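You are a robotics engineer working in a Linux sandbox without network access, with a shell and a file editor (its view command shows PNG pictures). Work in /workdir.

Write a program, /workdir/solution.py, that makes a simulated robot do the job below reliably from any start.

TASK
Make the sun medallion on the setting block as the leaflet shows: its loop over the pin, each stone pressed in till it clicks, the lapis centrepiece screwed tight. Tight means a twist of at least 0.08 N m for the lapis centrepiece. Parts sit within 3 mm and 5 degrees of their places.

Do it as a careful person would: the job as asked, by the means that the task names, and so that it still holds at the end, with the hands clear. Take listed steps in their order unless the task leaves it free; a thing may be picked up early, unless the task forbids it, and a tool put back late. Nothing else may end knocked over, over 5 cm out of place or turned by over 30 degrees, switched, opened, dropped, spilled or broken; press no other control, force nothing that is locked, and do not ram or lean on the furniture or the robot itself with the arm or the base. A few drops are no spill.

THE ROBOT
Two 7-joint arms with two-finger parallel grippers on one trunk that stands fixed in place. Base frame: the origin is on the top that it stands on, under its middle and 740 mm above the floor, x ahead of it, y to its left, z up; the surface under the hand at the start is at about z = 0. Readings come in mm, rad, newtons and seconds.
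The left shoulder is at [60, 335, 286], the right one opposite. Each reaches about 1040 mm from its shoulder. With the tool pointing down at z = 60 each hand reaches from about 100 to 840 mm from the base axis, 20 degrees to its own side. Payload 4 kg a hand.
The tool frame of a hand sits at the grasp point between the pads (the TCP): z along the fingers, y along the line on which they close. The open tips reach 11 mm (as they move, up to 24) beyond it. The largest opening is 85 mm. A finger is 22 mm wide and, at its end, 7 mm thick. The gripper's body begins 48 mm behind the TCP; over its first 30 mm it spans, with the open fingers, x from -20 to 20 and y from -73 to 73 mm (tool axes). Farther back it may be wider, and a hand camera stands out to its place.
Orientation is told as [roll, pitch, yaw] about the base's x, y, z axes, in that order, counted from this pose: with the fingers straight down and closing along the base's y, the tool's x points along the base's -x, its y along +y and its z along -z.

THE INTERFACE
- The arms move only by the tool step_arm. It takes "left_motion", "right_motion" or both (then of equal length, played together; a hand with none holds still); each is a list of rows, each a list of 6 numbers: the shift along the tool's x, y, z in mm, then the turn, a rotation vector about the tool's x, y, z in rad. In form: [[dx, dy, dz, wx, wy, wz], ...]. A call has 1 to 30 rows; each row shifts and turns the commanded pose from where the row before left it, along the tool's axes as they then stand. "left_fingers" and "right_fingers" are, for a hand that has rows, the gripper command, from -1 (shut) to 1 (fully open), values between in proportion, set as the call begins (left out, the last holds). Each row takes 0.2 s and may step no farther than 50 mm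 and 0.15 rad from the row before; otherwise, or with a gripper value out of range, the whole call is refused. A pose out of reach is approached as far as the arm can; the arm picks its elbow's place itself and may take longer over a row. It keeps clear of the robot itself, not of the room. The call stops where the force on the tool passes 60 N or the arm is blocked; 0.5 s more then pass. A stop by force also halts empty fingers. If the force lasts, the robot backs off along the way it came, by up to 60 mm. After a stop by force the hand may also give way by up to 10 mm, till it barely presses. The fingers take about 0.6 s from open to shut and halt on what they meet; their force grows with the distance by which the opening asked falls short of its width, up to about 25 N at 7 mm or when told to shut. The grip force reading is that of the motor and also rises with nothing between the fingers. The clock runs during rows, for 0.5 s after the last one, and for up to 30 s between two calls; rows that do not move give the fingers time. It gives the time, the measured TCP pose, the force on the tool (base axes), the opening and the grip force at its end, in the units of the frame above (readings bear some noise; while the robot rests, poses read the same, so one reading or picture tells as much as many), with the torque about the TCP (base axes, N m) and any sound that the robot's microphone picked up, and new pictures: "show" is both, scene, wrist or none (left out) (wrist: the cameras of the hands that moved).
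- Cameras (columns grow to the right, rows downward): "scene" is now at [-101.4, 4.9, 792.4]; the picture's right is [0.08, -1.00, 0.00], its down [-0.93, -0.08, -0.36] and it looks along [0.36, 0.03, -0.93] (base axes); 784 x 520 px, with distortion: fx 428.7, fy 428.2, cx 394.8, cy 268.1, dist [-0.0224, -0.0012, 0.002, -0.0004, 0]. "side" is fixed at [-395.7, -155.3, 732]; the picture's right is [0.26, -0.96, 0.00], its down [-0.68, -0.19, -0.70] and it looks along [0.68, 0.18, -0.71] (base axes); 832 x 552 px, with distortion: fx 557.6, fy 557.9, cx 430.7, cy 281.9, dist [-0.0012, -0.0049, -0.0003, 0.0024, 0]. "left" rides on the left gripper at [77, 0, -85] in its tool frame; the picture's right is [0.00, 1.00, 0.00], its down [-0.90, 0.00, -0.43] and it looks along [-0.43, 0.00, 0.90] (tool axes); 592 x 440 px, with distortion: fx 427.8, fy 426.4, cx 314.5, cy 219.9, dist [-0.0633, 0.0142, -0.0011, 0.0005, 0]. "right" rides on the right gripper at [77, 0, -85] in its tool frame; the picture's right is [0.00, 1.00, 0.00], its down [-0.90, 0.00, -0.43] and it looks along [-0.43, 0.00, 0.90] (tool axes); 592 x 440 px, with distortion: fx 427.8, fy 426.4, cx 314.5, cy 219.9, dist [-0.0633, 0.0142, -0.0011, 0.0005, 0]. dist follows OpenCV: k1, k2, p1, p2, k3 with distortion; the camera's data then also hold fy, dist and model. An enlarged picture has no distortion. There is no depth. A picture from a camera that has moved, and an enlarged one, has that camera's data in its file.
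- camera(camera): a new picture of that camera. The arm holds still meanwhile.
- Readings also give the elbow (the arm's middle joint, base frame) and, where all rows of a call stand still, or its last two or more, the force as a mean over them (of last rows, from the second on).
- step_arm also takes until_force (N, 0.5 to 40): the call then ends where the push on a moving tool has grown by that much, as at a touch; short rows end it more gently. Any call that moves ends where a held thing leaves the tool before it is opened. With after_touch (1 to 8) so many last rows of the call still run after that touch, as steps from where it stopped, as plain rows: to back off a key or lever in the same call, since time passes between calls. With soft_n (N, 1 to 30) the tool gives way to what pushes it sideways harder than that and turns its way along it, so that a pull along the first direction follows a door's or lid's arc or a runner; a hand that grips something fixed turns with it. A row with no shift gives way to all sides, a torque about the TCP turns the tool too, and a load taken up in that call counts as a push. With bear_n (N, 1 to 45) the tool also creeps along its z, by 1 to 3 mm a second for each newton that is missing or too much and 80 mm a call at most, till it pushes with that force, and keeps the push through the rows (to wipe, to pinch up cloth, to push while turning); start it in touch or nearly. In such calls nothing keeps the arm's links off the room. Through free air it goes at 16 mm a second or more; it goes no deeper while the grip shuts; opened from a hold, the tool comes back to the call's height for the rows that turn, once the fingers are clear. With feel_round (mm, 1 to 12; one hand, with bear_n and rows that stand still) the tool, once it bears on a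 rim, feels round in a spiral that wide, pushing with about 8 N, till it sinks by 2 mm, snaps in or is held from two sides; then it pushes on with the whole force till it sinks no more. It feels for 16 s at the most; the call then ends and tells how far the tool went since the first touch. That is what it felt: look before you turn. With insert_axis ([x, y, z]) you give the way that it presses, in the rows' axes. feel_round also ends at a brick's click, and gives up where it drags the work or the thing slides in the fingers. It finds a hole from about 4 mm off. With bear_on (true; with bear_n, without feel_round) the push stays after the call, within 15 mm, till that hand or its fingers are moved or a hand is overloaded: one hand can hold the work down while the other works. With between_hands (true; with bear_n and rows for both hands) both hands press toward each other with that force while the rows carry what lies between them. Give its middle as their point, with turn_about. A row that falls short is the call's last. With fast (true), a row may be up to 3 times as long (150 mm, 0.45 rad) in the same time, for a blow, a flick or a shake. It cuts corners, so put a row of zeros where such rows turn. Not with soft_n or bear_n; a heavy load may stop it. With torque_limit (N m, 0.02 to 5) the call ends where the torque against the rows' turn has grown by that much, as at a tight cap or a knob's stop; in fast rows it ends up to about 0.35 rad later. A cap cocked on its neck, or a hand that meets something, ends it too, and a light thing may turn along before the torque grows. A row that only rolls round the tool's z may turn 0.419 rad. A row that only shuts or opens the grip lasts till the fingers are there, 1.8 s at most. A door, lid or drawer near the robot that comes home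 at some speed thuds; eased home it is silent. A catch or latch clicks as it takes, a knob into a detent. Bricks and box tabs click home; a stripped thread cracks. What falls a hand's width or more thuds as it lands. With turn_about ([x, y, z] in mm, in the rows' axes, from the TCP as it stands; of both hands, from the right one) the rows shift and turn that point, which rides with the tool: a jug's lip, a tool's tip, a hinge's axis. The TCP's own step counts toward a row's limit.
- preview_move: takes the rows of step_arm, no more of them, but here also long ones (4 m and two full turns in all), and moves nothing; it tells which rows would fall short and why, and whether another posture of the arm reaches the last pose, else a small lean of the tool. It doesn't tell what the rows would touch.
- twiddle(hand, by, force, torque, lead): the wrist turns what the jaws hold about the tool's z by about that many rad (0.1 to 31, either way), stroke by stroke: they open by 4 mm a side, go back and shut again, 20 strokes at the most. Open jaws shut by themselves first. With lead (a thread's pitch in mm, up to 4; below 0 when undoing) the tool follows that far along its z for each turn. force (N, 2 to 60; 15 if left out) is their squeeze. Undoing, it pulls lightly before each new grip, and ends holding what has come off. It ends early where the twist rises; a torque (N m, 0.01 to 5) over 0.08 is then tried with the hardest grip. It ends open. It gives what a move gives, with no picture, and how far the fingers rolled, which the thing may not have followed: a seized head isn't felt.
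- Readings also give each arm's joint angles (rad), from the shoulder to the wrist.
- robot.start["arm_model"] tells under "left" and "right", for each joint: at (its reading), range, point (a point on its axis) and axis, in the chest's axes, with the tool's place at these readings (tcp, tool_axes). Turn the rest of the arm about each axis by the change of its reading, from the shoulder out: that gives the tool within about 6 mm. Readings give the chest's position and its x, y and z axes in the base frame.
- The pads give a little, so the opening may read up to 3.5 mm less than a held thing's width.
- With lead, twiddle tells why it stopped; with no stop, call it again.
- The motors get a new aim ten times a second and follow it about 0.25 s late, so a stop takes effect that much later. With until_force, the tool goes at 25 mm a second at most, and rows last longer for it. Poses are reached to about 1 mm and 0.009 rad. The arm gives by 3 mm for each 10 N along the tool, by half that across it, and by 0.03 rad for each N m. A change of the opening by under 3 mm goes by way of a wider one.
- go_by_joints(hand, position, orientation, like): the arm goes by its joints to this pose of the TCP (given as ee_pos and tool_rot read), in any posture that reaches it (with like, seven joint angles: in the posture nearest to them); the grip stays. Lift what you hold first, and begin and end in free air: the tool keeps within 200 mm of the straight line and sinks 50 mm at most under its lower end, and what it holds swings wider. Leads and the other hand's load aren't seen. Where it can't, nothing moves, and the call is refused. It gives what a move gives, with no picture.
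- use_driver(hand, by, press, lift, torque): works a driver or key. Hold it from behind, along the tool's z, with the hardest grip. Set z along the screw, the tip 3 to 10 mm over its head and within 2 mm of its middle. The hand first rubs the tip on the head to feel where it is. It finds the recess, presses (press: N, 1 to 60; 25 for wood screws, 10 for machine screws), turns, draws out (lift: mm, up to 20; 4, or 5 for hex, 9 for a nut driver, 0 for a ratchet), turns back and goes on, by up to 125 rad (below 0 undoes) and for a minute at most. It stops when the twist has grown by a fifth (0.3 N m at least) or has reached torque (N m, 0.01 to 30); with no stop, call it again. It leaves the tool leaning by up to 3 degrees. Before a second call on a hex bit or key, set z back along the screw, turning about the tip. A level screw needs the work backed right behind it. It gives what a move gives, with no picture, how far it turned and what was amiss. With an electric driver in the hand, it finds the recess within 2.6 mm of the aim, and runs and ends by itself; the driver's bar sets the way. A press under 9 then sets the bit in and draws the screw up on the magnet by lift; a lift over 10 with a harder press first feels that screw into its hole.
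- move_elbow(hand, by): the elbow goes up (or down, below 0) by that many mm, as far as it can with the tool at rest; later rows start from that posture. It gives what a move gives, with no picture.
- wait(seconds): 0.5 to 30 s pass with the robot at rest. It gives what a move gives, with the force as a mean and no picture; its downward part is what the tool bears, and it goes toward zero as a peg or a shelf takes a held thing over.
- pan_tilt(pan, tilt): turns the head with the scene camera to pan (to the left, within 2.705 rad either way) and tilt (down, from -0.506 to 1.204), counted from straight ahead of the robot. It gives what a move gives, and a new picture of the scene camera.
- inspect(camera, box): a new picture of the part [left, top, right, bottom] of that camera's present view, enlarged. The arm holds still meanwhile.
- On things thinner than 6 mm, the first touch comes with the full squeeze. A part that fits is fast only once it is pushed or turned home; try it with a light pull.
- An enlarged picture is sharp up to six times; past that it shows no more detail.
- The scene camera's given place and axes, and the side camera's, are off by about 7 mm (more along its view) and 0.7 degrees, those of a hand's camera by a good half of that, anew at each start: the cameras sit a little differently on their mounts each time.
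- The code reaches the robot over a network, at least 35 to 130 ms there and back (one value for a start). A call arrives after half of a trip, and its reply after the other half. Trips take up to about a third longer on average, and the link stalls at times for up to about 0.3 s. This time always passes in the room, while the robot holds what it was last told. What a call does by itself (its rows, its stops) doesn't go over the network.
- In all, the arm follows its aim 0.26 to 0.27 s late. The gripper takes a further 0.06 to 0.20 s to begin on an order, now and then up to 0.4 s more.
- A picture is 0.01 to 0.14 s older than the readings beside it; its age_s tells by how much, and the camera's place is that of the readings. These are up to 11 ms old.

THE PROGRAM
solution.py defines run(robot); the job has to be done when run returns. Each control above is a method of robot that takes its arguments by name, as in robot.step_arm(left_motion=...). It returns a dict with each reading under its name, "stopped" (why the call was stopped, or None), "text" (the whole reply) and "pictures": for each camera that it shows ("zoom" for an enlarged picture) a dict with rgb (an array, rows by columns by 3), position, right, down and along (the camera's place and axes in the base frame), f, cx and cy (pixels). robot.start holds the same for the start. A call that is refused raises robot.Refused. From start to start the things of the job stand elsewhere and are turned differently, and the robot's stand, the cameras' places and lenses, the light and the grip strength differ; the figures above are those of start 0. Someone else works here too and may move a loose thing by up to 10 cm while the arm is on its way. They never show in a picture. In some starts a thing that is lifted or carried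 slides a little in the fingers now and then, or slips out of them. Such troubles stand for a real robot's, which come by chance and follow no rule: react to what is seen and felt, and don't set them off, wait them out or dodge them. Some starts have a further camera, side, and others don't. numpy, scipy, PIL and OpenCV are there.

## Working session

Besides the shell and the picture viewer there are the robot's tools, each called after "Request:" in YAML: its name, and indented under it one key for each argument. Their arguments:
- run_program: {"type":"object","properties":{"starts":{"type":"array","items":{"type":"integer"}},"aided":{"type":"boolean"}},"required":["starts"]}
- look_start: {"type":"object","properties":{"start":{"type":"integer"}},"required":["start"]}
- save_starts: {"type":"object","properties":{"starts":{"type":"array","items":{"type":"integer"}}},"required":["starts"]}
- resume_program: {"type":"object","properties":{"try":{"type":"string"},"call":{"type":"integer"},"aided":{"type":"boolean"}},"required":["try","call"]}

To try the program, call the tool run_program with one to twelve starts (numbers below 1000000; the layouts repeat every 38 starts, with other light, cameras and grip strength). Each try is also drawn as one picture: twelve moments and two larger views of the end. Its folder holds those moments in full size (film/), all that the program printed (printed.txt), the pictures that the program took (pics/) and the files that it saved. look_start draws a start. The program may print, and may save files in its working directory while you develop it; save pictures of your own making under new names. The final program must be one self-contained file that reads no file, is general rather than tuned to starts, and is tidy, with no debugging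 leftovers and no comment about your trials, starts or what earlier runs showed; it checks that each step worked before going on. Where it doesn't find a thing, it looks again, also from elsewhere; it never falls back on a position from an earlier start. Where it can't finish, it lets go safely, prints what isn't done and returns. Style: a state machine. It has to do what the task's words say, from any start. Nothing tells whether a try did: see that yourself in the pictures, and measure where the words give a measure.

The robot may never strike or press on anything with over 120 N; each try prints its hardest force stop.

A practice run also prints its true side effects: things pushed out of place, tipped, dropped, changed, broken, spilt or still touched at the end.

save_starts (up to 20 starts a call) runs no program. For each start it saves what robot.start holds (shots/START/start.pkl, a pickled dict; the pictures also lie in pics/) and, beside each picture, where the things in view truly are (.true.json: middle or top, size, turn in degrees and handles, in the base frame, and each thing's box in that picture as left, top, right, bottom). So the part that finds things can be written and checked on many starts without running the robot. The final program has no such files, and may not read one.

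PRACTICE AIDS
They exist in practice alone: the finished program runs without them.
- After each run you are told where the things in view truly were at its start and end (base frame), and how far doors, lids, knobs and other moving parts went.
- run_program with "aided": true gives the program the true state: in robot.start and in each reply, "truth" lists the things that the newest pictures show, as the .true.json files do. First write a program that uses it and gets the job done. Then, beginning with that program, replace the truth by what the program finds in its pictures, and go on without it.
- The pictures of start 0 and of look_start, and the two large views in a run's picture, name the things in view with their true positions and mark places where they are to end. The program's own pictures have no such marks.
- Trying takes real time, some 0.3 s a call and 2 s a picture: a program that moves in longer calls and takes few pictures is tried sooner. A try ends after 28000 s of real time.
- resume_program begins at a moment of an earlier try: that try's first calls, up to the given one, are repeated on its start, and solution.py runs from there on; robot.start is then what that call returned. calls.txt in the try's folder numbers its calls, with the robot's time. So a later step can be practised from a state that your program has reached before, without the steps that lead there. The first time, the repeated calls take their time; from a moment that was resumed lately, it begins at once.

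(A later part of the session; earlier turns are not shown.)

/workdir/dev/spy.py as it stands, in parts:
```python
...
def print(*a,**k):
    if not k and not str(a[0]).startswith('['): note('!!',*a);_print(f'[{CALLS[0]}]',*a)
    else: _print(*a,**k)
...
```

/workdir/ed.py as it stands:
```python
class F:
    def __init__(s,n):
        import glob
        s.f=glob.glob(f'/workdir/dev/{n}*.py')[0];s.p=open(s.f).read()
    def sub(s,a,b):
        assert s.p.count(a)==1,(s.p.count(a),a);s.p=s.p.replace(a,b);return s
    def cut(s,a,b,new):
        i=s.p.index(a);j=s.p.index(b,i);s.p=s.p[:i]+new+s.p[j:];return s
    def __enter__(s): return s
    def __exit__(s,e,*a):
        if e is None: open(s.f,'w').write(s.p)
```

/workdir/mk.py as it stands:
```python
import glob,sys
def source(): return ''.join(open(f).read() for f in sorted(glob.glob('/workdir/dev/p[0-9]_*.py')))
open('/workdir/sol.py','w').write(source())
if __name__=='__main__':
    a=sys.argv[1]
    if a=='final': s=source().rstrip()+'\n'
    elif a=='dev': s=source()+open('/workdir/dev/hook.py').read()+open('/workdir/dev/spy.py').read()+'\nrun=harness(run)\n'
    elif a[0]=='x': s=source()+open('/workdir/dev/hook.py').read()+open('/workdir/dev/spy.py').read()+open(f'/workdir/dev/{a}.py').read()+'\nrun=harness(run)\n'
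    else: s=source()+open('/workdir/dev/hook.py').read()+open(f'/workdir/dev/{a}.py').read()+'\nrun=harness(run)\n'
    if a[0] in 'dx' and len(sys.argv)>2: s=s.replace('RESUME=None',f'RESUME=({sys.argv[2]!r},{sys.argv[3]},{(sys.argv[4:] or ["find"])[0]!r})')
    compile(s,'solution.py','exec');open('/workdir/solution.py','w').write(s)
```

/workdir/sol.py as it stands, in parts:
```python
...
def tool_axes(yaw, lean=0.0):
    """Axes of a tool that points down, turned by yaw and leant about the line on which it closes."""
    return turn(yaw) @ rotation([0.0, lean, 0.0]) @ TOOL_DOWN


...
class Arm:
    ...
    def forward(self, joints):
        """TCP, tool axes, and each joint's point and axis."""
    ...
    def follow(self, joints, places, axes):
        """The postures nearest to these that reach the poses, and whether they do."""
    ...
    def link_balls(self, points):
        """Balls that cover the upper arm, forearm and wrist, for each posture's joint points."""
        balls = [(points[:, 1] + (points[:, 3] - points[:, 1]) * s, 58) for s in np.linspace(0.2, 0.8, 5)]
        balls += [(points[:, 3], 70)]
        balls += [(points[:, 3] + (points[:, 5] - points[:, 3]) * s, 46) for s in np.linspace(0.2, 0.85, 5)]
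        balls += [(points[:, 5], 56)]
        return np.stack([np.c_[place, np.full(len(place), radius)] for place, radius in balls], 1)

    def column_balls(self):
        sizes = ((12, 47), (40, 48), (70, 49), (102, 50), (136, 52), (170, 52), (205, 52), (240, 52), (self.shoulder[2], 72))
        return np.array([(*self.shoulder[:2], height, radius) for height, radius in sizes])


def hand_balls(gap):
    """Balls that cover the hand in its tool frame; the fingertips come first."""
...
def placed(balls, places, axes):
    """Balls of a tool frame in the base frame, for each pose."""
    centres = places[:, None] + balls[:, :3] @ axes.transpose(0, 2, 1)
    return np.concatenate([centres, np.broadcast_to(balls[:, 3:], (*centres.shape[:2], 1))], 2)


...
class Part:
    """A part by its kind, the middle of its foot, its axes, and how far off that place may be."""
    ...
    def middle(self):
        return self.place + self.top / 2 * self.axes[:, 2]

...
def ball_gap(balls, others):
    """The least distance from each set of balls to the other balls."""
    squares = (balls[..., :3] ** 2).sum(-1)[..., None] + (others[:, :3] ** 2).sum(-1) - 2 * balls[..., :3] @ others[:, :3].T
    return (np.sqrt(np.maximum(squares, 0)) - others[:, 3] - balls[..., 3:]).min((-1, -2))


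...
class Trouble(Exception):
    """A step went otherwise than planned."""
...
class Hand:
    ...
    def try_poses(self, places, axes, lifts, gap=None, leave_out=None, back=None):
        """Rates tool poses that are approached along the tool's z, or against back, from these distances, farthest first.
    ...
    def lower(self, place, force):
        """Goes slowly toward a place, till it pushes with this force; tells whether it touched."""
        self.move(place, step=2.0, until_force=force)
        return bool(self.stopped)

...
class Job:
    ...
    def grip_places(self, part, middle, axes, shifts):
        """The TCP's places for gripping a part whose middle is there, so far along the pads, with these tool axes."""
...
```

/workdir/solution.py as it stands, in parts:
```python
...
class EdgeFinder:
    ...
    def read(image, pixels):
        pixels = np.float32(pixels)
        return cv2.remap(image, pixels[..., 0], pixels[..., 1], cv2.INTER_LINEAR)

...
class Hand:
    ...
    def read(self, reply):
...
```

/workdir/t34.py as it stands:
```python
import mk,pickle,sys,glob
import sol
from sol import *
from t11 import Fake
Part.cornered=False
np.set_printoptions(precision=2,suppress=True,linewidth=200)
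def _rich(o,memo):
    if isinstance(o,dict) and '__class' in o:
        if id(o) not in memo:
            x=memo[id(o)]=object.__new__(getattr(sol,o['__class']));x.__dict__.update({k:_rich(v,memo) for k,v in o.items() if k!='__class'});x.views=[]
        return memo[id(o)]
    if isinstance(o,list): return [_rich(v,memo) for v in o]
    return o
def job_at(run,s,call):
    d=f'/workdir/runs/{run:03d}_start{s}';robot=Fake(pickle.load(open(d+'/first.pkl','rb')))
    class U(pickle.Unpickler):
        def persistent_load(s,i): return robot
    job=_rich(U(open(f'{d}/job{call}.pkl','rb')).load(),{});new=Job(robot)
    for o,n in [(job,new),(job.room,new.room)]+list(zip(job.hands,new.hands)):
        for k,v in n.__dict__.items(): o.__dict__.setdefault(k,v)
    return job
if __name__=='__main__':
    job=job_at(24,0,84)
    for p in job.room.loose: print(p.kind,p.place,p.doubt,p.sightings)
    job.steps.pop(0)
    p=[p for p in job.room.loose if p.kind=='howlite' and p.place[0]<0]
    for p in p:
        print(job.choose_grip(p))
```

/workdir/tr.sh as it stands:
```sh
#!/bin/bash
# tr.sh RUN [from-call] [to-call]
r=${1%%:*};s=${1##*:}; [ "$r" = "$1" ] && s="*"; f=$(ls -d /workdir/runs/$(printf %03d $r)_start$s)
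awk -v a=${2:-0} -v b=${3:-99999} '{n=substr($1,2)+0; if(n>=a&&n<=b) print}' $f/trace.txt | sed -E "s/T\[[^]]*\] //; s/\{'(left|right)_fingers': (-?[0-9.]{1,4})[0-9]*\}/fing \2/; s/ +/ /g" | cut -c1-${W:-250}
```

```bash
cd /workdir && W=190 ./tr.sh 47:126 290 316 | head -70
```

```text
[290] pic 4 head
[290] > find_gems ()
[290] == approach ('lapis', None)
[290] > choose_grip right [105.44 279.59 27.38] [ 0. -20.05 135. ] gap 36.0
[291] step_ r t572.6 p[186.2, -297.4, 439.9] r[-0.003, 0.002, -1.816] F[0.2, 0.6, 0.1] g35.8/0.0 q7 0.967 fing -0.15 
[292] go_by r t581.8 p[124.2, 259.7, 102.2] r[-0.004, -0.349, 2.356] F[-0.8, -0.6, 0.0] g35.8/0.0 q7 -1.963 
[293] pic 5 look_round
[293] > find_gems ((lapis [ 85.44 292.29 0. ]))
[293] > choose_grip None
[293] == peer_at ('lapis', None) [ 85.44 292.29 0. ]
[294] go_by r t585.9 p[126.2, 221.2, 136.5] r[-0.003, -0.45, 2.096] F[-0.1, 0.6, 0.0] g35.8/0.0 q7 -2.135 
[295] pic 6 look_round
[295] > find_gems ((lapis [ 86.17 293.73 0. ]))
[296] pic 7 examine
[296] > pose_gem ([ 87.7 290.53 10. ] [0. 0. 1.] 0.943 lapis)
[296] > choose_grip right [ 98.01 277.09 27.47] [ 0. -24.06 127.5 ] gap 34.0
[297] go_by r t591.8 p[117.8, 251.5, 100.6] r[0.004, -0.419, 2.225] F[-0.6, 0.5, 0.3] g35.8/0.0 q7 -2.07 
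[298] pic 8 look_round
[298] > find_gems ((lapis [ 85.75 293.32 0. ]))
[298] > choose_grip right [ 98.01 277.09 27.47] [ 0. -24.06 127.5 ] gap 34.0
[298] == grasp ('lapis', None)
[299] step_ r t595.7 p[106.6, 266.2, 56.0] r[0.002, -0.419, 2.225] F[0.7, -0.3, 0.1] g34.4/0.1 q7 -2.065 fing -0.19 
[300] pic 9 examine
[300] > pose_gem ([ 87.19 291.26 10. ] [0. 0. 1.] 1.001 lapis)
[300] > pose_gem ([ 87.44 291.12 10. ] [0. 0. 1.] 0.969 lapis)
[300] > fit_gem ([ 87.36 291.12 10. ] 0.919)
[301] step_ r t605.2 p[100.6, 273.9, 36.4] r[0.001, -0.421, 2.225] F[-0.6, 0.0, -0.1] g34.1/0.1 q7 -2.063 {'until_force': 4.0} 
[302] step_ r t607.4 p[100.9, 274.6, 39.0] r[0.0, -0.424, 2.225] F[0.0, 0.4, 2.8] g0.1/16.2 q7 -2.061 fing -1.0 
[303] step_ r t610.0 p[101.0, 274.5, 39.1] r[0.0, -0.424, 2.225] F[-0.4, 0.5, -1.2] g33.9/0.0 q7 -2.061 fing -0.19 
[303] !! Setback: the fingers didn't close on the lapis
[303] == recover ('lapis', None)
[304] step_ r t612.4 p[120.3, 248.5, 108.6] r[0.0, -0.424, 2.225] F[-0.1, 0.2, 0.5] g33.9/0.0 q7 -2.046 
[304] == peer_at ('lapis', None) [ 85.54 285.02 0. ]
[305] go_by r t613.7 p[126.3, 214.0, 137.3] r[0.004, -0.452, 2.093] F[0.0, -0.7, 0.7] g33.9/0.0 q7 -2.126 
[306] pic 10 look_round
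[306] > find_gems ((lapis [ 84.69 295.62 0. ]))
[306] == approach ('lapis', None)
[306] > choose_grip None
[306] == peer_at ('lapis', None) [ 84.69 295.62 0. ]
[307] go_by r t617.2 p[125.6, 223.8, 136.5] r[0.005, -0.45, 2.093] F[0.3, -0.8, -0.3] g33.9/0.1 q7 -2.14 
[308] pic 11 look_round
[308] > find_gems ((lapis [ 85.15 295.14 0. ]))
[309] pic 12 examine
[309] > pose_gem ([ 85.44 294.05 10. ] [0. 0. 1.] 0.877 lapis)
[309] > choose_grip None
[309] > choose_grip None
[309] !! Setback: there is no room to grip the lapis
[309] == recover ('lapis', None)
[309] == peer_at ('lapis', None) [ 85.54 285.02 0. ]
[310] go_by r t623.7 p[127.0, 214.1, 136.9] r[0.004, -0.452, 2.093] F[0.1, 0.7, -0.1] g33.9/0.1 q7 -2.122 
[311] pic 13 look_round
[311] > find_gems ((lapis [ 84.87 295.36 0. ]))
[311] == approach ('lapis', None)
[311] > choose_grip None
[311] == peer_at ('lapis', None) [ 84.87 295.36 0. ]
[312] go_by r t627.0 p[126.0, 224.6, 136.8] r[0.004, -0.45, 2.093] F[0.3, 0.7, 0.0] g33.9/0.1 q7 -2.136 
[313] pic 14 look_round
[313] > find_gems ((lapis [ 84.92 294.56 0. ]))
[314] pic 15 examine
[314] > pose_gem ([ 85.21 294.27 10. ] [0. 0. 1.] 0.864 lapis)
[314] > choose_grip None
[314] > choose_grip None
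[314] !! Setback: there is no room to grip the lapis
[314] == recover ('lapis', None)
[314] == inspect ('lapis', None)
[315] step_ r t635.3 p[126.0, 224.0, 136.6] r[0.004, -0.452, 2.093] F[-0.5, 0.1, 0.3] g85.1/0.0 q7 -2.135 fing 1.0 
[316] go_by r t649.2 p[275.4, 87.6, 135.2] r[0.002, 0.0, 0.408] F[0.7, -0.6, -0.1] g85.1/0.2 q7 2.438 
```

```bash
cd /workdir && grep -a "^\[301\]\|^\[302\]" runs/047_start126/trace.txt | cut -c1-700; grep -ah "out of reach" runs/04[14]*/trace.txt | cut -c1-520 | head -8
```

```text
[301]   step_ r t605.2 p[100.6, 273.9, 36.4] r[0.001, -0.421, 2.225] F[-0.6, 0.0, -0.1] T[-0.03, 0.01, 0.01] g34.1/0.1 q7 -2.063 {'until_force': 4.0}  
[302]   step_ r t607.4 p[100.9, 274.6, 39.0] r[0.0, -0.424, 2.225] F[0.0, 0.4, 2.8] T[0.04, 0.07, 0.05] g0.1/16.2 q7 -2.061 {'right_fingers': -1.0}  
[157]   step_ l t355.8 p[142.7, -283.6, 81.7] r[-0.005, -0.201, -2.883] F[0.1, 0.6, 0.3] T[0.0, -0.01, 0.03] g25.8/0.2 q7 -1.536 {'left_fingers': -0.388235294117647}  ["left hand out of reach, approached as far as the arm can: row 2 (row 2: the arm would meet the robot's body; short by 3.0 mm and 0.0 rad)"]
[161]   step_ l t361.1 p[137.8, -281.3, 81.0] r[0.002, -0.197, -2.485] F[0.3, -0.5, 0.5] T[0.02, 0.02, -0.01] g25.8/0.0 q7 -1.951 {'left_fingers': -0.388235294117647}  ["left hand out of reach, approached as far as the arm can: row 2 (row 2: the arm would meet the robot's body; short by 12.0 mm and 0.0 rad)"]
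[165]   step_ l t366.8 p[136.9, -273.7, 99.3] r[-0.002, -0.197, -2.096] F[0.2, 0.5, 0.9] T[0.02, 0.01, 0.01] g23.7/0.0 q7 -2.382 {'left_fingers': -0.43529411764705883}  ["left hand out of reach, approached as far as the arm can: row 1 (row 1: the arm would meet the robot's body; short by 6.0 mm and 0.0 rad)"]
```

```bash
cd /workdir && python3 - <<'E'
from ed import F
with F('p6') as f:
    f.sub('''        if hand.lower(place, 4.0) and hand.place[2] > place[2] + 2:
            raise Trouble(f"the fingers met something on the way to the {part.kind}")''','''        hand.lower(place, 4.0)
        if hand.place[2] > place[2] + 2.5:
            raise Trouble(f"the fingers didn't get down to the {part.kind}")''')
E
cat > t68.py <<'E'
from t34 import *
job=job_at(44,126,291);room=job.room
part=Part('lapis',np.array([87.5,291.,0]),4);room.loose.append(part)
hand=job.hands[1]
ways=[(y,l,s) for y in np.arange(48)*np.pi/24 for l in np.arange(-8,10)*0.1 for s in(-8,8)]
axes=np.array([tool_axes(y,l) for y,l,s in ways]);sh=np.array(ways)[:,2]
places=job.grip_places(part,part.middle,axes,sh);back=-axes[:,:,2]
q,c=hand.try_poses(places,axes,[80,50,25,0],34,part,back)
high = places[:, 2] + 24 * axes[:, 2, 2] + sh * axes[:, 2, 0] - part.middle[2]
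for i in np.argsort(-c)[:10]:
    p=places[i];j,_=hand.arm.follow(q[i],p,axes[i])
    B=np.r_[placed(hand_balls(34),p[None],axes[i][None])[0],hand.arm.link_balls(hand.arm.forward(j)[2])[0]]
    b=ball_gap(B[:,None],hand.other.arm.column_balls())-4
    print(np.round(ways[i],2),c[i].round(1),high[i].round(1),b.argmin(),np.sort(b)[:3],'body',b[20:].min().round(1),b[20:].argmin()+20)
E
python3 mk.py dev 044_start126 282; python3 t68.py
```

```text
[5.37 0.9  8.  ] 0.4 6.1 5 [0.43 1.93 4.16] body 17.9 36
[5.37 0.8  8.  ] 0.1 4.8 5 [0.09 1.59 4.4 ] body 5.2 36
[ 2.23 -0.8  -8.  ] 0.1 4.8 0 [0.09 1.59 4.4 ] body 34.8 20
[ 2.23 -0.7  -8.  ] -0.3 3.4 0 [-0.29  1.22  4.56] body 30.3 20
[5.24 0.9  8.  ] -0.4 6.1 2 [-0.36  2.66  3.41] body 17.9 36
[5.24 0.8  8.  ] -0.7 4.8 2 [-0.7   2.34  3.65] body 5.1 36
[ 2.09 -0.8  -8.  ] -0.7 4.8 3 [-0.7   2.34  3.65] body 33.9 24
[ 2.23 -0.6  -8.  ] -0.7 1.8 0 [-0.71  0.81  4.62] body 25.5 20
[ 2.09 -0.7  -8.  ] -1.1 3.4 3 [-1.09  1.97  3.81] body 29.4 24
[ 2.23 -0.5  -8.  ] -1.2 0.2 0 [-1.15  0.38  3.5 ] body 20.5 20
```

```bash
cd /workdir && cp dev_bak4/p4_body.py dev/p4_body.py && python3 mk.py final && awk 'length>128{print FILENAME": "FNR": "length}' solution.py; python3 -m pyflakes solution.py 2>&1 | head; python3 - <<'E'
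import ast,re,collections
s=open('/workdir/solution.py').read();t=ast.parse(s)
names=set()
for n in ast.walk(t):
    if isinstance(n,(ast.FunctionDef,ast.ClassDef)): names.add(n.name)
    if isinstance(n,ast.Attribute) and isinstance(n.ctx,ast.Store): names.add(n.attr)
for n in t.body:
    if isinstance(n,ast.Assign):
        for x in ast.walk(n.targets[0]):
            if isinstance(x,ast.Name): names.add(x.id)
print('once:',[n for n in names if len(re.findall(r'\b'+n+r'\b',s))<2])
for f in ast.walk(t):
    if isinstance(f,ast.FunctionDef):
        st={x.id for x in ast.walk(f) if isinstance(x,ast.Name) and isinstance(x.ctx,ast.Store)}|{a.arg for a in f.args.args}
        ld={x.id for x in ast.walk(f) if isinstance(x,ast.Name) and isinstance(x.ctx,ast.Load)}
        if st-ld-{'_','self'}: print(f.name,st-ld-{'_','self'})
print(len(s.splitlines()),'lines', re.findall(r'open\(|pickle|truth|trial|\bstart \d',s))
E
diff <(cat dev_bak4/p[0-9]_*.py) <(cat dev/p[0-9]_*.py); python3 t17.py 0 21 2>&1 | tail -6
```

```text
python3.13: No module named pyflakes
once: []
2357 lines []
171c171
<         """Marks what lies behind these balls as not seen."""
---
>         """Marks what lies behind these balls as not seen; not so near the table, where a gem may lie before them."""
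177c177
<                 self.hide(ball[:3] + ball[3] * ring[:, :2] @ across)
---
>                 self.hide(np.maximum(ball[:3] + ball[3] * ring[:, :2] @ across, [-np.inf, -np.inf, 22.0]))
878a879
>         self.cornered = False   # whether it can't be gripped with the usual berth round the leaflet
966c967,968
<         gaps = [np.max([face, beside - 4, z - LEAFLET_TOP - 6], 0) - 4, BENCH_BACK - x,
---
>         berth = -3 if leave_out is not None and leave_out.cornered else 4
>         gaps = [np.max([face, beside - 4, z - LEAFLET_TOP - 6], 0) - berth, BENCH_BACK - x,
996c998
<                 surer = doubt < gem.doubt if gem.tipped else doubt <= gem.doubt and kind == gem.kind
---
>                 surer = doubt < gem.doubt if gem.tipped or gem.examined else doubt <= gem.doubt and kind == gem.kind
1181a1184,1187
>         if len(self.load):
>             # A part is carried low, where it comes to less harm if it falls.
>             heights = self.arm.forward(nodes)[0][:, 2]
>             costs += np.maximum(heights[:, None], heights) / 150
1389c1395
<                (0.12, 8, 6, 0.5), (0.25, 8, 6, 0.5), (0.4, 8, 6, 0.5))
---
>                (0.1, 8, 6, 0.5), (0.2, 8, 6, 0.5), (0.3, 8, 6, 0.5), (0.42, 8, 6, 0.5))
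1807a1814,1816
>         if len(tight) == 1 and part.examined and not part.cornered:
>             part.cornered = True
>             return self.choose_grip(part, reluctance)
1884c1893
<         part.examined = True
---
>         part.examined, part.doubt = True, min(part.doubt, 4.0)
1905,1906c1914,1916
<         if hand.lower(place, 4.0) and hand.place[2] > place[2] + 2:
<             raise Trouble(f"the fingers met something on the way to the {part.kind}")
---
>         hand.lower(place, 4.0)
>         if hand.place[2] > place[2] + 2.5:
>             raise Trouble(f"the fingers didn't get down to the {part.kind}")
2001c2011
<         part.tipped, part.propped = part.axes[2, 2] < 0.8, False
---
>         part.tipped, part.propped, part.cornered = part.axes[2, 2] < 0.8, False, False
0  r l l r r20[-111.  -10.] l11[ 154. -279.] l l l r 9.3s
21  r l l l11[ 91. -43.] l l l r l r11[-65.  64.] 3.2s
```

```bash
cd /workdir && python3 mk.py dev
```

```text
(no output)
```

Request:
run_program:
  starts: [152,153,154,155,156,157,158,159,160,161,162,163]

```text
start 152: the program ran to its end; ended at 682 s after 272 calls; force stops 0; side effects: none; picture: runs/048_start152/film.png
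truly, at the start (base frame, mm): brass sun plate middle [306.0, 257.0, 10.0], turned -35.0 degrees; carnelian stone middle [164.0, 55.0, 7.0], turned 174.0 degrees; carnelian stone middle [139.0, -226.0, 7.0], turned 55.0 degrees; howlite stone middle [-111.0, -10.0, 7.0], turned -24.0 degrees; howlite stone middle [345.0, 89.0, 7.0], turned 174.0 degrees; turquoise stone middle [154.0, -279.0, 7.0], turned -158.0 degrees; turquoise stone middle [214.0, -47.0, 7.0], turned -6.0 degrees; amethyst stone middle [137.0, -68.0, 7.0], turned 160.0 degrees; amethyst stone middle [241.0, -76.0, 7.0], turned 67.0 degrees; lapis centrepiece middle [102.0, 171.0, 10.0], turned -88.0 degrees; leaflet middle [419.0, -133.0, 133.0], turned -134.0 degrees
truly, at the end (base frame, mm): brass sun plate middle [284.0, 21.0, 56.0], turned -135.0 degrees; carnelian stone middle [318.0, 7.0, 56.0], turned -171.0 degrees; carnelian stone middle [298.0, -12.0, 56.0], turned 124.0 degrees; howlite stone middle [270.0, -13.0, 56.0], turned 150.0 degrees; howlite stone middle [317.0, 35.0, 56.0], turned -127.0 degrees; turquoise stone middle [250.0, 7.0, 56.0], turned 176.0 degrees; turquoise stone middle [298.0, 55.0, 56.0], turned -68.0 degrees; amethyst stone middle [270.0, 55.0, 56.0], turned -111.0 degrees; amethyst stone middle [250.0, 35.0, 56.0], turned 90.0 degrees; lapis centrepiece middle [284.0, 21.0, 69.0], turned 19.0 degrees
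[236] Setback: the right arm was stopped: stopped (right hand): the held thing left the tool; the commanded pose is now the measured one
[271] The medallion is finished.
[272] calls 272 pics 61 sim 681.6 real 1006 cpu 88

start 153: the program ran to its end; ended at 479 s after 194 calls; force stops 0; side effects: none; picture: runs/048_start153/film.png
truly, at the start (base frame, mm): brass sun plate middle [328.0, 368.0, 10.0], turned 48.0 degrees; carnelian stone middle [319.0, 9.0, 7.0], turned 148.0 degrees; carnelian stone middle [441.0, 191.0, 7.0], turned 88.0 degrees; howlite stone middle [336.0, -170.0, 7.0], turned -138.0 degrees; howlite stone middle [407.0, -325.0, 7.0], turned 162.0 degrees; turquoise stone middle [445.0, -140.0, 7.0], turned 77.0 degrees; turquoise stone middle [194.0, -76.0, 7.0], turned 117.0 degrees; amethyst stone middle [410.0, -241.0, 7.0], turned -180.0 degrees; amethyst stone middle [243.0, -140.0, 7.0], turned 175.0 degrees; lapis centrepiece middle [168.0, 134.0, 10.0], turned 158.0 degrees; leaflet middle [621.0, -29.0, 133.0], turned -86.0 degrees
truly, at the end (base frame, mm): brass sun plate middle [436.0, 65.0, 56.0], turned -89.0 degrees; carnelian stone middle [469.0, 52.0, 56.0], turned 118.0 degrees; carnelian stone middle [469.0, 80.0, 56.0], turned 148.0 degrees; howlite stone middle [449.0, 99.0, 56.0], turned 125.0 degrees; howlite stone middle [450.0, 32.0, 56.0], turned -137.0 degrees; turquoise stone middle [422.0, 31.0, 56.0], turned 63.0 degrees; turquoise stone middle [421.0, 99.0, 56.0], turned 132.0 degrees; amethyst stone middle [402.0, 51.0, 56.0], turned -132.0 degrees; amethyst stone middle [401.0, 79.0, 56.0], turned -81.0 degrees; lapis centrepiece middle [435.0, 65.0, 69.0], turned 69.0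 degrees
[193] The medallion is finished.
[194] calls 194 pics 44 sim 479.3 real 675 cpu 28

start 154: the program ran to its end; ended at 484 s after 199 calls; force stops 0; side effects: none; picture: runs/048_start154/film.png
truly, at the start (base frame, mm): brass sun plate middle [335.0, 296.0, 10.0], turned 178.0 degrees; carnelian stone middle [270.0, 40.0, 7.0], turned 77.0 degrees; carnelian stone middle [354.0, -94.0, 7.0], turned 12.0 degrees; howlite stone middle [276.0, -235.0, 7.0], turned -28.0 degrees; howlite stone middle [354.0, 4.0, 7.0], turned 103.0 degrees; turquoise stone middle [463.0, -273.0, 7.0], turned 99.0 degrees; turquoise stone middle [428.0, -211.0, 7.0], turned 142.0 degrees; amethyst stone middle [284.0, -156.0, 7.0], turned 73.0 degrees; amethyst stone middle [201.0, 171.0, 7.0], turned -178.0 degrees; lapis centrepiece middle [397.0, -97.0, 10.0], turned 112.0 degrees; leaflet middle [632.0, 177.0, 133.0], turned -87.0 degrees
truly, at the end (base frame, mm): brass sun plate middle [435.0, 66.0, 56.0], turned -90.0 degrees; carnelian stone middle [468.0, 80.0, 56.0], turned 121.0 degrees; carnelian stone middle [469.0, 52.0, 56.0], turned 58.0 degrees; howlite stone middle [449.0, 32.0, 56.0], turned 25.0 degrees; howlite stone middle [449.0, 99.0, 56.0], turned -137.0 degrees; turquoise stone middle [421.0, 32.0, 56.0], turned 99.0 degrees; turquoise stone middle [421.0, 99.0, 56.0], turned 171.0 degrees; amethyst stone middle [401.0, 79.0, 56.0], turned -10.0 degrees; amethyst stone middle [401.0, 51.0, 56.0], turned -169.0 degrees; lapis centrepiece middle [435.0, 66.0, 69.0], turned 127.0 degrees
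[198] The medallion is finished.
[199] calls 199 pics 44 sim 484.4 real 693 cpu 28

start 155: the program ran to its end; ended at 596 s after 251 calls; force stops 0; side effects: none; picture: runs/048_start155/film.png
truly, at the start (base frame, mm): brass sun plate middle [447.0, 241.0, 10.0], turned 74.0 degrees; carnelian stone middle [32.0, -86.0, 7.0], turned 139.0 degrees; carnelian stone middle [266.0, -202.0, 7.0], turned -143.0 degrees; howlite stone middle [299.0, -127.0, 7.0], turned -73.0 degrees; howlite stone middle [150.0, -4.0, 7.0], turned -39.0 degrees; turquoise stone middle [173.0, -286.0, 7.0], turned -145.0 degrees; turquoise stone middle [257.0, 147.0, 7.0], turned 112.0 degrees; amethyst stone middle [182.0, -156.0, 7.0], turned 138.0 degrees; amethyst stone middle [46.0, -231.0, 7.0], turned 162.0 degrees; lapis centrepiece middle [385.0, 79.0, 10.0], turned 28.0 degrees; leaflet middle [538.0, -82.0, 133.0], turned -136.0 degrees
truly, at the end (base frame, mm): brass sun plate middle [318.0, -14.0, 56.0], turned -134.0 degrees; carnelian stone middle [332.0, -47.0, 56.0], turned 95.0 degrees; carnelian stone middle [352.0, -27.0, 56.0], turned -113.0 degrees; howlite stone middle [304.0, -47.0, 56.0], turned -16.0 degrees; howlite stone middle [352.0, 1.0, 56.0], turned 25.0 degrees; turquoise stone middle [285.0, -28.0, 56.0], turned -41.0 degrees; turquoise stone middle [332.0, 20.0, 56.0], turned 157.0 degrees; amethyst stone middle [304.0, 20.0, 56.0], turned -87.0 degrees; amethyst stone middle [284.0, 0.0, 56.0], turned -106.0 degrees; lapis centrepiece middle [318.0, -14.0, 69.0], turned 149.0 degrees
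[151] Setback: the left hand didn't get there: stopped in row 6 (left hand): the held thing left the tool; the commanded pose is now the measured one
[250] The medallion is finished.
[251] calls 251 pics 56 sim 596.0 real 913 cpu 40

start 156: the program ran to its end; ended at 508 s after 219 calls; force stops 0; side effects: none; picture: runs/048_start156/film.png
truly, at the start (base frame, mm): brass sun plate middle [266.0, 386.0, 10.0], turned -158.0 degrees; carnelian stone middle [214.0, -238.0, 7.0], turned -72.0 degrees; carnelian stone middle [92.0, 42.0, 7.0], turned 70.0 degrees; howlite stone middle [230.0, -22.0, 7.0], turned 111.0 degrees; howlite stone middle [350.0, -127.0, 7.0], turned 110.0 degrees; turquoise stone middle [195.0, -169.0, 7.0], turned 154.0 degrees; turquoise stone middle [243.0, -108.0, 7.0], turned -49.0 degrees; amethyst stone middle [262.0, -235.0, 7.0], turned -35.0 degrees; amethyst stone middle [175.0, -28.0, 7.0], turned -36.0 degrees; lapis centrepiece middle [221.0, 187.0, 10.0], turned -16.0 degrees; leaflet middle [490.0, 86.0, 133.0], turned -92.0 degrees
truly, at the end (base frame, mm): brass sun plate middle [285.0, 65.0, 56.0], turned -90.0 degrees; carnelian stone middle [318.0, 51.0, 56.0], turned -117.0 degrees; carnelian stone middle [319.0, 79.0, 56.0], turned 43.0 degrees; howlite stone middle [299.0, 99.0, 56.0], turned -176.0 degrees; howlite stone middle [298.0, 31.0, 56.0], turned 162.0 degrees; turquoise stone middle [270.0, 32.0, 56.0], turned 94.0 degrees; turquoise stone middle [271.0, 99.0, 56.0], turned -35.0 degrees; amethyst stone middle [251.0, 52.0, 56.0], turned 17.0 degrees; amethyst stone middle [251.0, 80.0, 56.0], turned 53.0 degrees; lapis centrepiece middle [285.0, 65.0, 69.0],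 turned -106.0 degrees
[59] Setback: the carnelian isn't where it was
[218] The medallion is finished.
[219] calls 219 pics 49 sim 507.5 real 767 cpu 35

start 157: the program ran to its end; ended at 483 s after 209 calls; force stops 0; side effects: none; picture: runs/048_start157/film.png
truly, at the start (base frame, mm): brass sun plate middle [231.0, 213.0, 10.0], turned 24.0 degrees; carnelian stone middle [249.0, 94.0, 7.0], turned 132.0 degrees; carnelian stone middle [255.0, -3.0, 7.0], turned 91.0 degrees; howlite stone middle [320.0, -70.0, 7.0], turned -138.0 degrees; howlite stone middle [486.0, -239.0, 7.0], turned -28.0 degrees; turquoise stone middle [263.0, -332.0, 7.0], turned 144.0 degrees; turquoise stone middle [298.0, -127.0, 7.0], turned -13.0 degrees; amethyst stone middle [225.0, -199.0, 7.0], turned 100.0 degrees; amethyst stone middle [376.0, -96.0, 7.0], turned -109.0 degrees; lapis centrepiece middle [238.0, -62.0, 10.0], turned 63.0 degrees; leaflet middle [586.0, 14.0, 133.0], turned -90.0 degrees
truly, at the end (base frame, mm): brass sun plate middle [385.0, 16.0, 56.0], turned -91.0 degrees; carnelian stone middle [418.0, 1.0, 56.0], turned 87.0 degrees; carnelian stone middle [419.0, 29.0, 56.0], turned 150.0 degrees; howlite stone middle [399.0, 49.0, 56.0], turned 139.0 degrees; howlite stone middle [398.0, -18.0, 56.0], turned 75.0 degrees; turquoise stone middle [370.0, -18.0, 56.0], turned 144.0 degrees; turquoise stone middle [371.0, 50.0, 56.0], turned 0.0 degrees; amethyst stone middle [351.0, 2.0, 56.0], turned 150.0 degrees; amethyst stone middle [351.0, 30.0, 56.0], turned -162.0 degrees; lapis centrepiece middle [385.0, 16.0, 69.0], turned 175.0 degrees
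[135] Setback: the turquoise left the fingers
[208] The medallion is finished.
[209] calls 209 pics 47 sim 483.4 real 714 cpu 30

start 158: the program ran to its end; ended at 531 s after 216 calls; force stops 0; side effects: none; picture: runs/048_start158/film.png
truly, at the start (base frame, mm): brass sun plate middle [255.0, 420.0, 10.0], turned -157.0 degrees; carnelian stone middle [212.0, -2.0, 7.0], turned 139.0 degrees; carnelian stone middle [141.0, 205.0, 7.0], turned -130.0 degrees; howlite stone middle [310.0, -84.0, 7.0], turned -46.0 degrees; howlite stone middle [192.0, 162.0, 7.0], turned -65.0 degrees; turquoise stone middle [80.0, -119.0, 7.0], turned -124.0 degrees; turquoise stone middle [81.0, -231.0, 7.0], turned -9.0 degrees; amethyst stone middle [301.0, -36.0, 7.0], turned 77.0 degrees; amethyst stone middle [306.0, 250.0, 7.0], turned 2.0 degrees; lapis centrepiece middle [123.0, 151.0, 10.0], turned -11.0 degrees; leaflet middle [486.0, 115.0, 133.0], turned -90.0 degrees
truly, at the end (base frame, mm): brass sun plate middle [285.0, 116.0, 56.0], turned -90.0 degrees; carnelian stone middle [319.0, 102.0, 56.0], turned 95.0 degrees; carnelian stone middle [319.0, 130.0, 56.0], turned 155.0 degrees; howlite stone middle [299.0, 149.0, 56.0], turned 29.0 degrees; howlite stone middle [299.0, 82.0, 56.0], turned -11.0 degrees; turquoise stone middle [271.0, 82.0, 56.0], turned 177.0 degrees; turquoise stone middle [271.0, 149.0, 56.0], turned -26.0 degrees; amethyst stone middle [251.0, 101.0, 56.0], turned 161.0 degrees; amethyst stone middle [251.0, 129.0, 56.0], turned -63.0 degrees; lapis centrepiece middle [285.0, 116.0, 69.0], turned -25.0 degrees
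[215] The medallion is finished.
[216] calls 216 pics 47 sim 530.9 real 787 cpu 33

start 159: the program ran to its end; ended at 468 s after 192 calls; force stops 0; side effects: none; picture: runs/048_start159/film.png
truly, at the start (base frame, mm): brass sun plate middle [412.0, 210.0, 10.0], turned 168.0 degrees; carnelian stone middle [419.0, -333.0, 7.0], turned 45.0 degrees; carnelian stone middle [439.0, -192.0, 7.0], turned 28.0 degrees; howlite stone middle [319.0, 55.0, 7.0], turned -123.0 degrees; howlite stone middle [312.0, -43.0, 7.0], turned -81.0 degrees; turquoise stone middle [393.0, -137.0, 7.0], turned 164.0 degrees; turquoise stone middle [252.0, -107.0, 7.0], turned 78.0 degrees; amethyst stone middle [387.0, -219.0, 7.0], turned -162.0 degrees; amethyst stone middle [351.0, -80.0, 7.0], turned -178.0 degrees; lapis centrepiece middle [189.0, 76.0, 10.0], turned -153.0 degrees; leaflet middle [645.0, -45.0, 133.0], turned -91.0 degrees
truly, at the end (base frame, mm): brass sun plate middle [435.0, -34.0, 56.0], turned -90.0 degrees; carnelian stone middle [469.0, -48.0, 56.0], turned -15.0 degrees; carnelian stone middle [469.0, -20.0, 56.0], turned 118.0 degrees; howlite stone middle [449.0, -68.0, 56.0], turned 117.0 degrees; howlite stone middle [449.0, -1.0, 56.0], turned -5.0 degrees; turquoise stone middle [421.0, -68.0, 56.0], turned 104.0 degrees; turquoise stone middle [421.0, -1.0, 56.0], turned 78.0 degrees; amethyst stone middle [402.0, -49.0, 56.0], turned -109.0 degrees; amethyst stone middle [401.0, -21.0, 56.0], turned -148.0 degrees; lapis centrepiece middle [435.0, -34.0, 69.0], turned -16.0 degrees
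[191] The medallion is finished.
[192] calls 192 pics 44 sim 467.4 real 660 cpu 28

start 160: the program ran to its end; ended at 544 s after 232 calls; force stops 0; side effects: none; picture: runs/048_start160/film.png
truly, at the start (base frame, mm): brass sun plate middle [269.0, 304.0, 10.0], turned 76.0 degrees; carnelian stone middle [144.0, 97.0, 7.0], turned 83.0 degrees; carnelian stone middle [279.0, -75.0, 7.0], turned -129.0 degrees; howlite stone middle [149.0, -6.0, 7.0], turned -1.0 degrees; howlite stone middle [213.0, 114.0, 7.0], turned 27.0 degrees; turquoise stone middle [285.0, 22.0, 7.0], turned 95.0 degrees; turquoise stone middle [219.0, -45.0, 7.0], turned 79.0 degrees; amethyst stone middle [239.0, 62.0, 7.0], turned 29.0 degrees; amethyst stone middle [336.0, 2.0, 7.0], turned 83.0 degrees; lapis centrepiece middle [278.0, 454.0, 10.0], turned -83.0 degrees; leaflet middle [478.0, 101.0, 133.0], turned -92.0 degrees
truly, at the end (base frame, mm): brass sun plate middle [285.0, 165.0, 56.0], turned -89.0 degrees; carnelian stone middle [319.0, 180.0, 56.0], turned 54.0 degrees; carnelian stone middle [319.0, 152.0, 56.0], turned -28.0 degrees; howlite stone middle [299.0, 199.0, 56.0], turned 29.0 degrees; howlite stone middle [299.0, 132.0, 56.0], turned 63.0 degrees; turquoise stone middle [272.0, 131.0, 56.0], turned 36.0 degrees; turquoise stone middle [271.0, 199.0, 56.0], turned 80.0 degrees; amethyst stone middle [251.0, 179.0, 56.0], turned -7.0 degrees; amethyst stone middle [252.0, 151.0, 56.0], turned 136.0 degrees; lapis centrepiece middle [285.0, 165.0, 69.0], turned -81.0 degrees
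[74] Setback: the right arm was stopped: stopped (right hand): the held thing left the tool; the commanded pose is now the measured one
[231] The medallion is finished.
[232] calls 232 pics 52 sim 543.9 real 829 cpu 37

start 161: the program ran to its end; ended at 462 s after 190 calls; force stops 0; side effects: none; picture: runs/048_start161/film.png
truly, at the start (base frame, mm): brass sun plate middle [434.0, 213.0, 10.0], turned 78.0 degrees; carnelian stone middle [423.0, -56.0, 7.0], turned 75.0 degrees; carnelian stone middle [225.0, 224.0, 7.0], turned 41.0 degrees; howlite stone middle [368.0, -45.0, 7.0], turned -2.0 degrees; howlite stone middle [231.0, 51.0, 7.0], turned 49.0 degrees; turquoise stone middle [437.0, -121.0, 7.0], turned 25.0 degrees; turquoise stone middle [258.0, -141.0, 7.0], turned 179.0 degrees; amethyst stone middle [317.0, 169.0, 7.0], turned 98.0 degrees; amethyst stone middle [278.0, 58.0, 7.0], turned -81.0 degrees; lapis centrepiece middle [300.0, 322.0, 10.0], turned 164.0 degrees; leaflet middle [638.0, 46.0, 133.0], turned -90.0 degrees
truly, at the end (base frame, mm): brass sun plate middle [436.0, 66.0, 56.0], turned -90.0 degrees; carnelian stone middle [469.0, 52.0, 56.0], turned 45.0 degrees; carnelian stone middle [469.0, 80.0, 56.0], turned 5.0 degrees; howlite stone middle [449.0, 100.0, 56.0], turned 73.0 degrees; howlite stone middle [449.0, 32.0, 56.0], turned -71.0 degrees; turquoise stone middle [422.0, 32.0, 56.0], turned -36.0 degrees; turquoise stone middle [421.0, 99.0, 56.0], turned 179.0 degrees; amethyst stone middle [402.0, 52.0, 56.0], turned 151.0 degrees; amethyst stone middle [402.0, 80.0, 56.0], turned 9.0 degrees; lapis centrepiece middle [435.0, 66.0, 69.0], turned 180.0 degrees
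[189] The medallion is finished.
[190] calls 190 pics 44 sim 462.0 real 690 cpu 27

start 162: the program ran to its end; ended at 471 s after 191 calls; force stops 0; side effects: none; picture: runs/048_start162/film.png
truly, at the start (base frame, mm): brass sun plate middle [416.0, 298.0, 10.0], turned -2.0 degrees; carnelian stone middle [356.0, 92.0, 7.0], turned 18.0 degrees; carnelian stone middle [442.0, -254.0, 7.0], turned -1.0 degrees; howlite stone middle [390.0, -268.0, 7.0], turned 66.0 degrees; howlite stone middle [370.0, -80.0, 7.0], turned 18.0 degrees; turquoise stone middle [399.0, -35.0, 7.0], turned -89.0 degrees; turquoise stone middle [453.0, -99.0, 7.0], turned -144.0 degrees; amethyst stone middle [241.0, -59.0, 7.0], turned 2.0 degrees; amethyst stone middle [391.0, 153.0, 7.0], turned 129.0 degrees; lapis centrepiece middle [319.0, 34.0, 10.0], turned -122.0 degrees; leaflet middle [636.0, 65.0, 133.0], turned -90.0 degrees
truly, at the end (base frame, mm): brass sun plate middle [436.0, 66.0, 56.0], turned -90.0 degrees; carnelian stone middle [469.0, 80.0, 56.0], turned -26.0 degrees; carnelian stone middle [469.0, 52.0, 56.0], turned -47.0 degrees; howlite stone middle [449.0, 32.0, 56.0], turned 119.0 degrees; howlite stone middle [449.0, 99.0, 56.0], turned 93.0 degrees; turquoise stone middle [421.0, 99.0, 56.0], turned -148.0 degrees; turquoise stone middle [421.0, 32.0, 56.0], turned 156.0 degrees; amethyst stone middle [401.0, 80.0, 56.0], turned -73.0 degrees; amethyst stone middle [402.0, 52.0, 56.0], turned 123.0 degrees; lapis centrepiece middle [435.0, 66.0, 69.0], turned -152.0 degrees
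[190] The medallion is finished.
[191] calls 191 pics 44 sim 470.8 real 735 cpu 27

start 163: the program ran to its end; ended at 479 s after 194 calls; force stops 0; side effects: none; picture: runs/048_start163/film.png
truly, at the start (base frame, mm): brass sun plate middle [309.0, 337.0, 10.0], turned 145.0 degrees; carnelian stone middle [547.0, -119.0, 7.0], turned 62.0 degrees; carnelian stone middle [325.0, -41.0, 7.0], turned 144.0 degrees; howlite stone middle [511.0, -72.0, 7.0], turned 35.0 degrees; howlite stone middle [427.0, -123.0, 7.0], turned 161.0 degrees; turquoise stone middle [380.0, -45.0, 7.0], turned 2.0 degrees; turquoise stone middle [400.0, -277.0, 7.0], turned -70.0 degrees; amethyst stone middle [169.0, -135.0, 7.0], turned 154.0 degrees; amethyst stone middle [352.0, 42.0, 7.0], turned 39.0 degrees; lapis centrepiece middle [358.0, 139.0, 10.0], turned 37.0 degrees; leaflet middle [641.0, 127.0, 133.0], turned -91.0 degrees
truly, at the end (base frame, mm): brass sun plate middle [436.0, 66.0, 56.0], turned -90.0 degrees; carnelian stone middle [469.0, 52.0, 56.0], turned 62.0 degrees; carnelian stone middle [469.0, 80.0, 56.0], turned 144.0 degrees; howlite stone middle [450.0, 32.0, 56.0], turned 117.0 degrees; howlite stone middle [450.0, 100.0, 56.0], turned -124.0 degrees; turquoise stone middle [422.0, 100.0, 56.0], turned 2.0 degrees; turquoise stone middle [422.0, 32.0, 56.0], turned -130.0 degrees; amethyst stone middle [402.0, 52.0, 56.0], turned -153.0 degrees; amethyst stone middle [402.0, 80.0, 56.0], turned 99.0 degrees; lapis centrepiece middle [436.0, 66.0, 69.0], turned -68.0 degrees
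[193] The medallion is finished.
[194] calls 194 pics 44 sim 478.8 real 686 cpu 28
```

```bash
cd /workdir && for d in runs/048_*; do echo "$d snaps $(grep -a 'heard' $d/trace.txt | grep -ao 'snap' | wc -l) pops $(grep -ac 'heard.*pop' $d/trace.txt) cracks $(grep -aic 'crack' $d/trace.txt) torque $(grep -ac 'torque asked' $d/trace.txt) stray $(grep -ac STRAY $d/trace.txt) leant $(grep -ac 'leant on\|blocked' $d/trace.txt)"; done; grep -a 'twidd' runs/048_start163/trace.txt | cut -c1-700; python3 mk.py final; md5sum solution.py; tail -5 solution.py; grep -c harness solution.py; grep -n "#" solution.py | grep -v "^[0-9]*:\s*# ---" | cut -c1-170 | head -90
```

```text
runs/048_start152 snaps 8 pops 0 cracks 0 torque 1 stray 0 leant 0
runs/048_start153 snaps 8 pops 0 cracks 0 torque 1 stray 0 leant 0
runs/048_start154 snaps 8 pops 0 cracks 0 torque 1 stray 0 leant 0
runs/048_start155 snaps 8 pops 0 cracks 0 torque 1 stray 0 leant 0
runs/048_start156 snaps 8 pops 0 cracks 0 torque 1 stray 0 leant 0
runs/048_start157 snaps 8 pops 0 cracks 0 torque 1 stray 0 leant 0
runs/048_start158 snaps 8 pops 0 cracks 0 torque 1 stray 0 leant 0
runs/048_start159 snaps 8 pops 0 cracks 0 torque 1 stray 0 leant 0
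runs/048_start160 snaps 8 pops 0 cracks 0 torque 1 stray 0 leant 0
runs/048_start161 snaps 8 pops 0 cracks 0 torque 1 stray 0 leant 0
runs/048_start162 snaps 8 pops 0 cracks 0 torque 1 stray 0 leant 0
runs/048_start163 snaps 8 pops 0 cracks 0 torque 1 stray 0 leant 0
[182]   twidd l t388.7 p[434.9, 65.0, 86.6] r[0.002, -0.003, 0.265] F[0.0, 0.3, -0.4] T[0.0, -0.02, 0.0] g41.7/0.1 q7 1.655 [0.124, 0.785, -0.792, 1.752, 0.698, 0.909, 1.655] el[351.7, 300.8, 586.0] {'by': 6.283185307179586, 'force': 20.0, 'torque': 0.15, 'lead': 1.0}  ['fingers rolled: 6.283', 'strokes: 3']
[184]   twidd l t457.1 p[435.2, 65.5, 87.3] r[-0.009, -0.007, 1.109] F[0.5, 0.2, 0.2] T[0.01, 0.0, -0.02] g41.7/0.2 q7 1.002 [0.276, 0.691, -0.524, 1.765, 0.469, 0.806, 1.002] el[318.7, 264.2, 612.7] {'by': 20.0, 'force': 20.0, 'torque': 0.15, 'lead': 0.2} the twist at the wrist rose to the torque asked for ['fingers rolled: 12.392', 'strokes: 6', 'stopped: the twist at the wrist rose to the torque asked for']
97e26e5e5bb885c624d3b93a96d7b05f  solution.py
        print("Not done: " + (", ".join(kind for kind, _ in self.steps) or "the last check"))


def run(robot):
    Job(robot).work()
0
19:PINS = ((62.0, 0.0), (52.5, np.radians(101.25)), (52.5, np.radians(-101.25)))  # radius, bearing; loop pin first
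22:LONG_RAY, SHORT_RAY = (68.45, 5.6, 0.5), (61.45, 5.7, 0.5)  # tip radius, half widths at r = 47 and at the tip
27:# A gem's profile as (radius, height); the fourth point is where its colour begins above the metal base.
32:LAPIS_HOLE = 4.0     # radius of the mouth of its thread
34:TIGHT_TORQUE = 0.15  # N m; at least 0.08 is asked for
36:# The leaflet's steps in their order: the stone, and its seat's bearing from the loop in degrees.
40:# Direction of each gem's tint against grey, as the angle of (log red/green, log blue/green) in degrees.
45:LEAFLET_LIP = 7.0   # how far the card's foot stands out before its bright face
47:# The bench to which the block is screwed, in the block's axes (x toward the loop pin). A wall runs behind it,
48:# shelves stand at its left end and another bench, with things on it, at its right.
57:CAMERA_AT = np.array([77.0, 0.0, -85.0])  # a hand's camera in its tool frame, and its right, down and along
320:    # The rays and the loop settle the turn, and with it the middle.
346:    grain = np.exp(2j * np.arctan2(down.sum(2), right.sum(2)))   # cancels out over edges that run all ways
570:    # On the side toward the camera the block's flank blurs the rim.
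643:        self.spots, self.areas = [], []   # the areas of the metal count negative
662:        # Colour tells stone from metal. The howlite's cream is too faint to do so near brass, or to vouch for a gem.
699:# The ways in which a gem can lie on the table: upright, on its side, on the slope of its crown or upside down.
874:        self.step = None        # the leaflet's step in which it was set
875:        self.examined = False   # whether it was seen from close by
876:        self.views = []         # close views of it as it lies now
877:        self.tipped = False     # whether it may lie otherwise than upright
878:        self.propped = False    # whether it lies on something else than the bench
879:        self.cornered = False   # whether it can't be gripped with the usual berth round the leaflet
880:        # Its width where it is gripped, its reach and height, and the fingertips' height over its foot in the grip.
925:        self.block = None        # middle of its top
926:        self.block_turn = None   # bearing of the loop pin
927:        self.loose = []          # the parts that lie about
928:        self.outlines = []       # things of a gem's size that showed no gem's colour
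929:        self.plate = None        # the plate, once it lies on the block
930:        self.fitted = []         # the gems that are set on it
931:        self.bumped = False      # whether an arm met something since the leaflet was last seen
1058:        self.load = np.zeros((0, 4))   # balls round what it holds, in the tool frame
1060:        self.refused = []              # postures to which the robot found no way, in the present step
1061:        self.in_the_way = []           # where this arm was parked when the other one found no way
1062:        self.visited = []              # the last postures that it went to by its joints
1063:        self.sounds = []               # what was heard while it moved and hasn't been dealt with
1185:            # A part is carried low, where it comes to less harm if it falls.
1190:            # The more runs from a stop were found blocked, the later its other runs are tried.
1271:            # The robot keeps its arms apart by itself, and more exactly than the balls do.
1384:        self.blind = blind   # whether something hides the part from the hand's camera on that way
1391:# Kinds of grip in the order of preference: the tool's lean, how far the part sits from the middle of the pads,
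1392:# by how much the fingers open wider than the part, and the clearance that the arm needs.
1396:LEAST_ROOM = -2.0     # the clearance at which a grip is still tried, gently, where there is no better one
1397:MOST_LEAN = (-0.6, 1.35)   # how far the tool can lean near the table, with its camera down and up
1400:HOVER = 80.0          # distance from which a grip is approached
1401:HEAD_DOUBT = 25.0     # how far off a place seen from the head may be
1402:GEM_FIT = 0.35        # the least fit at which a gem is taken to be there
1405:# Where a hand looks at a place from: its roll, its height and how far it stands aside.
1414:        self.mishaps = (Trouble, robot.Refused, ValueError, cv2.error)   # the last two come from fits that break down
1417:        self.hand = self.hands[0]          # the hand at work
1419:        self.part, self.grip = None, None  # the loose part that is being fetched, and how
1420:        self.held = None                   # the part in the hand, with its pose in the tool frame
1421:        self.last_held_at = None           # where it was when the fingers last showed it
1422:        self.head_shift = np.zeros(3)      # correction of the head camera's place
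1423:        self.in_doubt = False              # whether what has been set must be looked over
1424:        self.popped = 0                    # how many of the stones that were set have come loose
1425:        self.trail = None                  # points near which a missing part should lie
1426:        self.falls = {}                    # for each kind of part that left the fingers, the way along which it did
1427:        self.others = 0                    # how many of its kind were known when a part went missing
1428:        self.first_looks = []              # the searches that are made at once for it
1429:        self.searches = []                 # the searches that are left for the present step, if no part is known
1430:        self.unseen = np.zeros((0, 3))     # spots of the bench that the present search hasn't seen
1431:        self.phantoms = []                 # what was taken for a part and a closer look didn't confirm
1432:        self.setbacks, self.trips = 0, 0   # in the present step
1433:        self.failed = []                   # the grips that didn't get hold of a part, in the present step
1765:            # With its crown toward the camera and near the pads' far edge, leaning the tool will stand it up.
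1789:            high = places[:, 2] + 24 * axes[:, 2, 2] + shifts * axes[:, 2, 0] - part.middle[2]   # the tips over its middle
1881:                # From its crown or its base, a gem that has tipped looks much like one that stands; several views tell.
1919:        askew = part.kind != "plate" and (part.tipped or part.propped)   # only on the table is its pose sure
1970:        # A gem that would topple back from there is laid on its side instead, where it stays.
1993:            # A tool that leans far has to point away from the shoulder, or the elbow swings out.
2112:        # For the lapis the wrist's roll must have room for the strokes.
```

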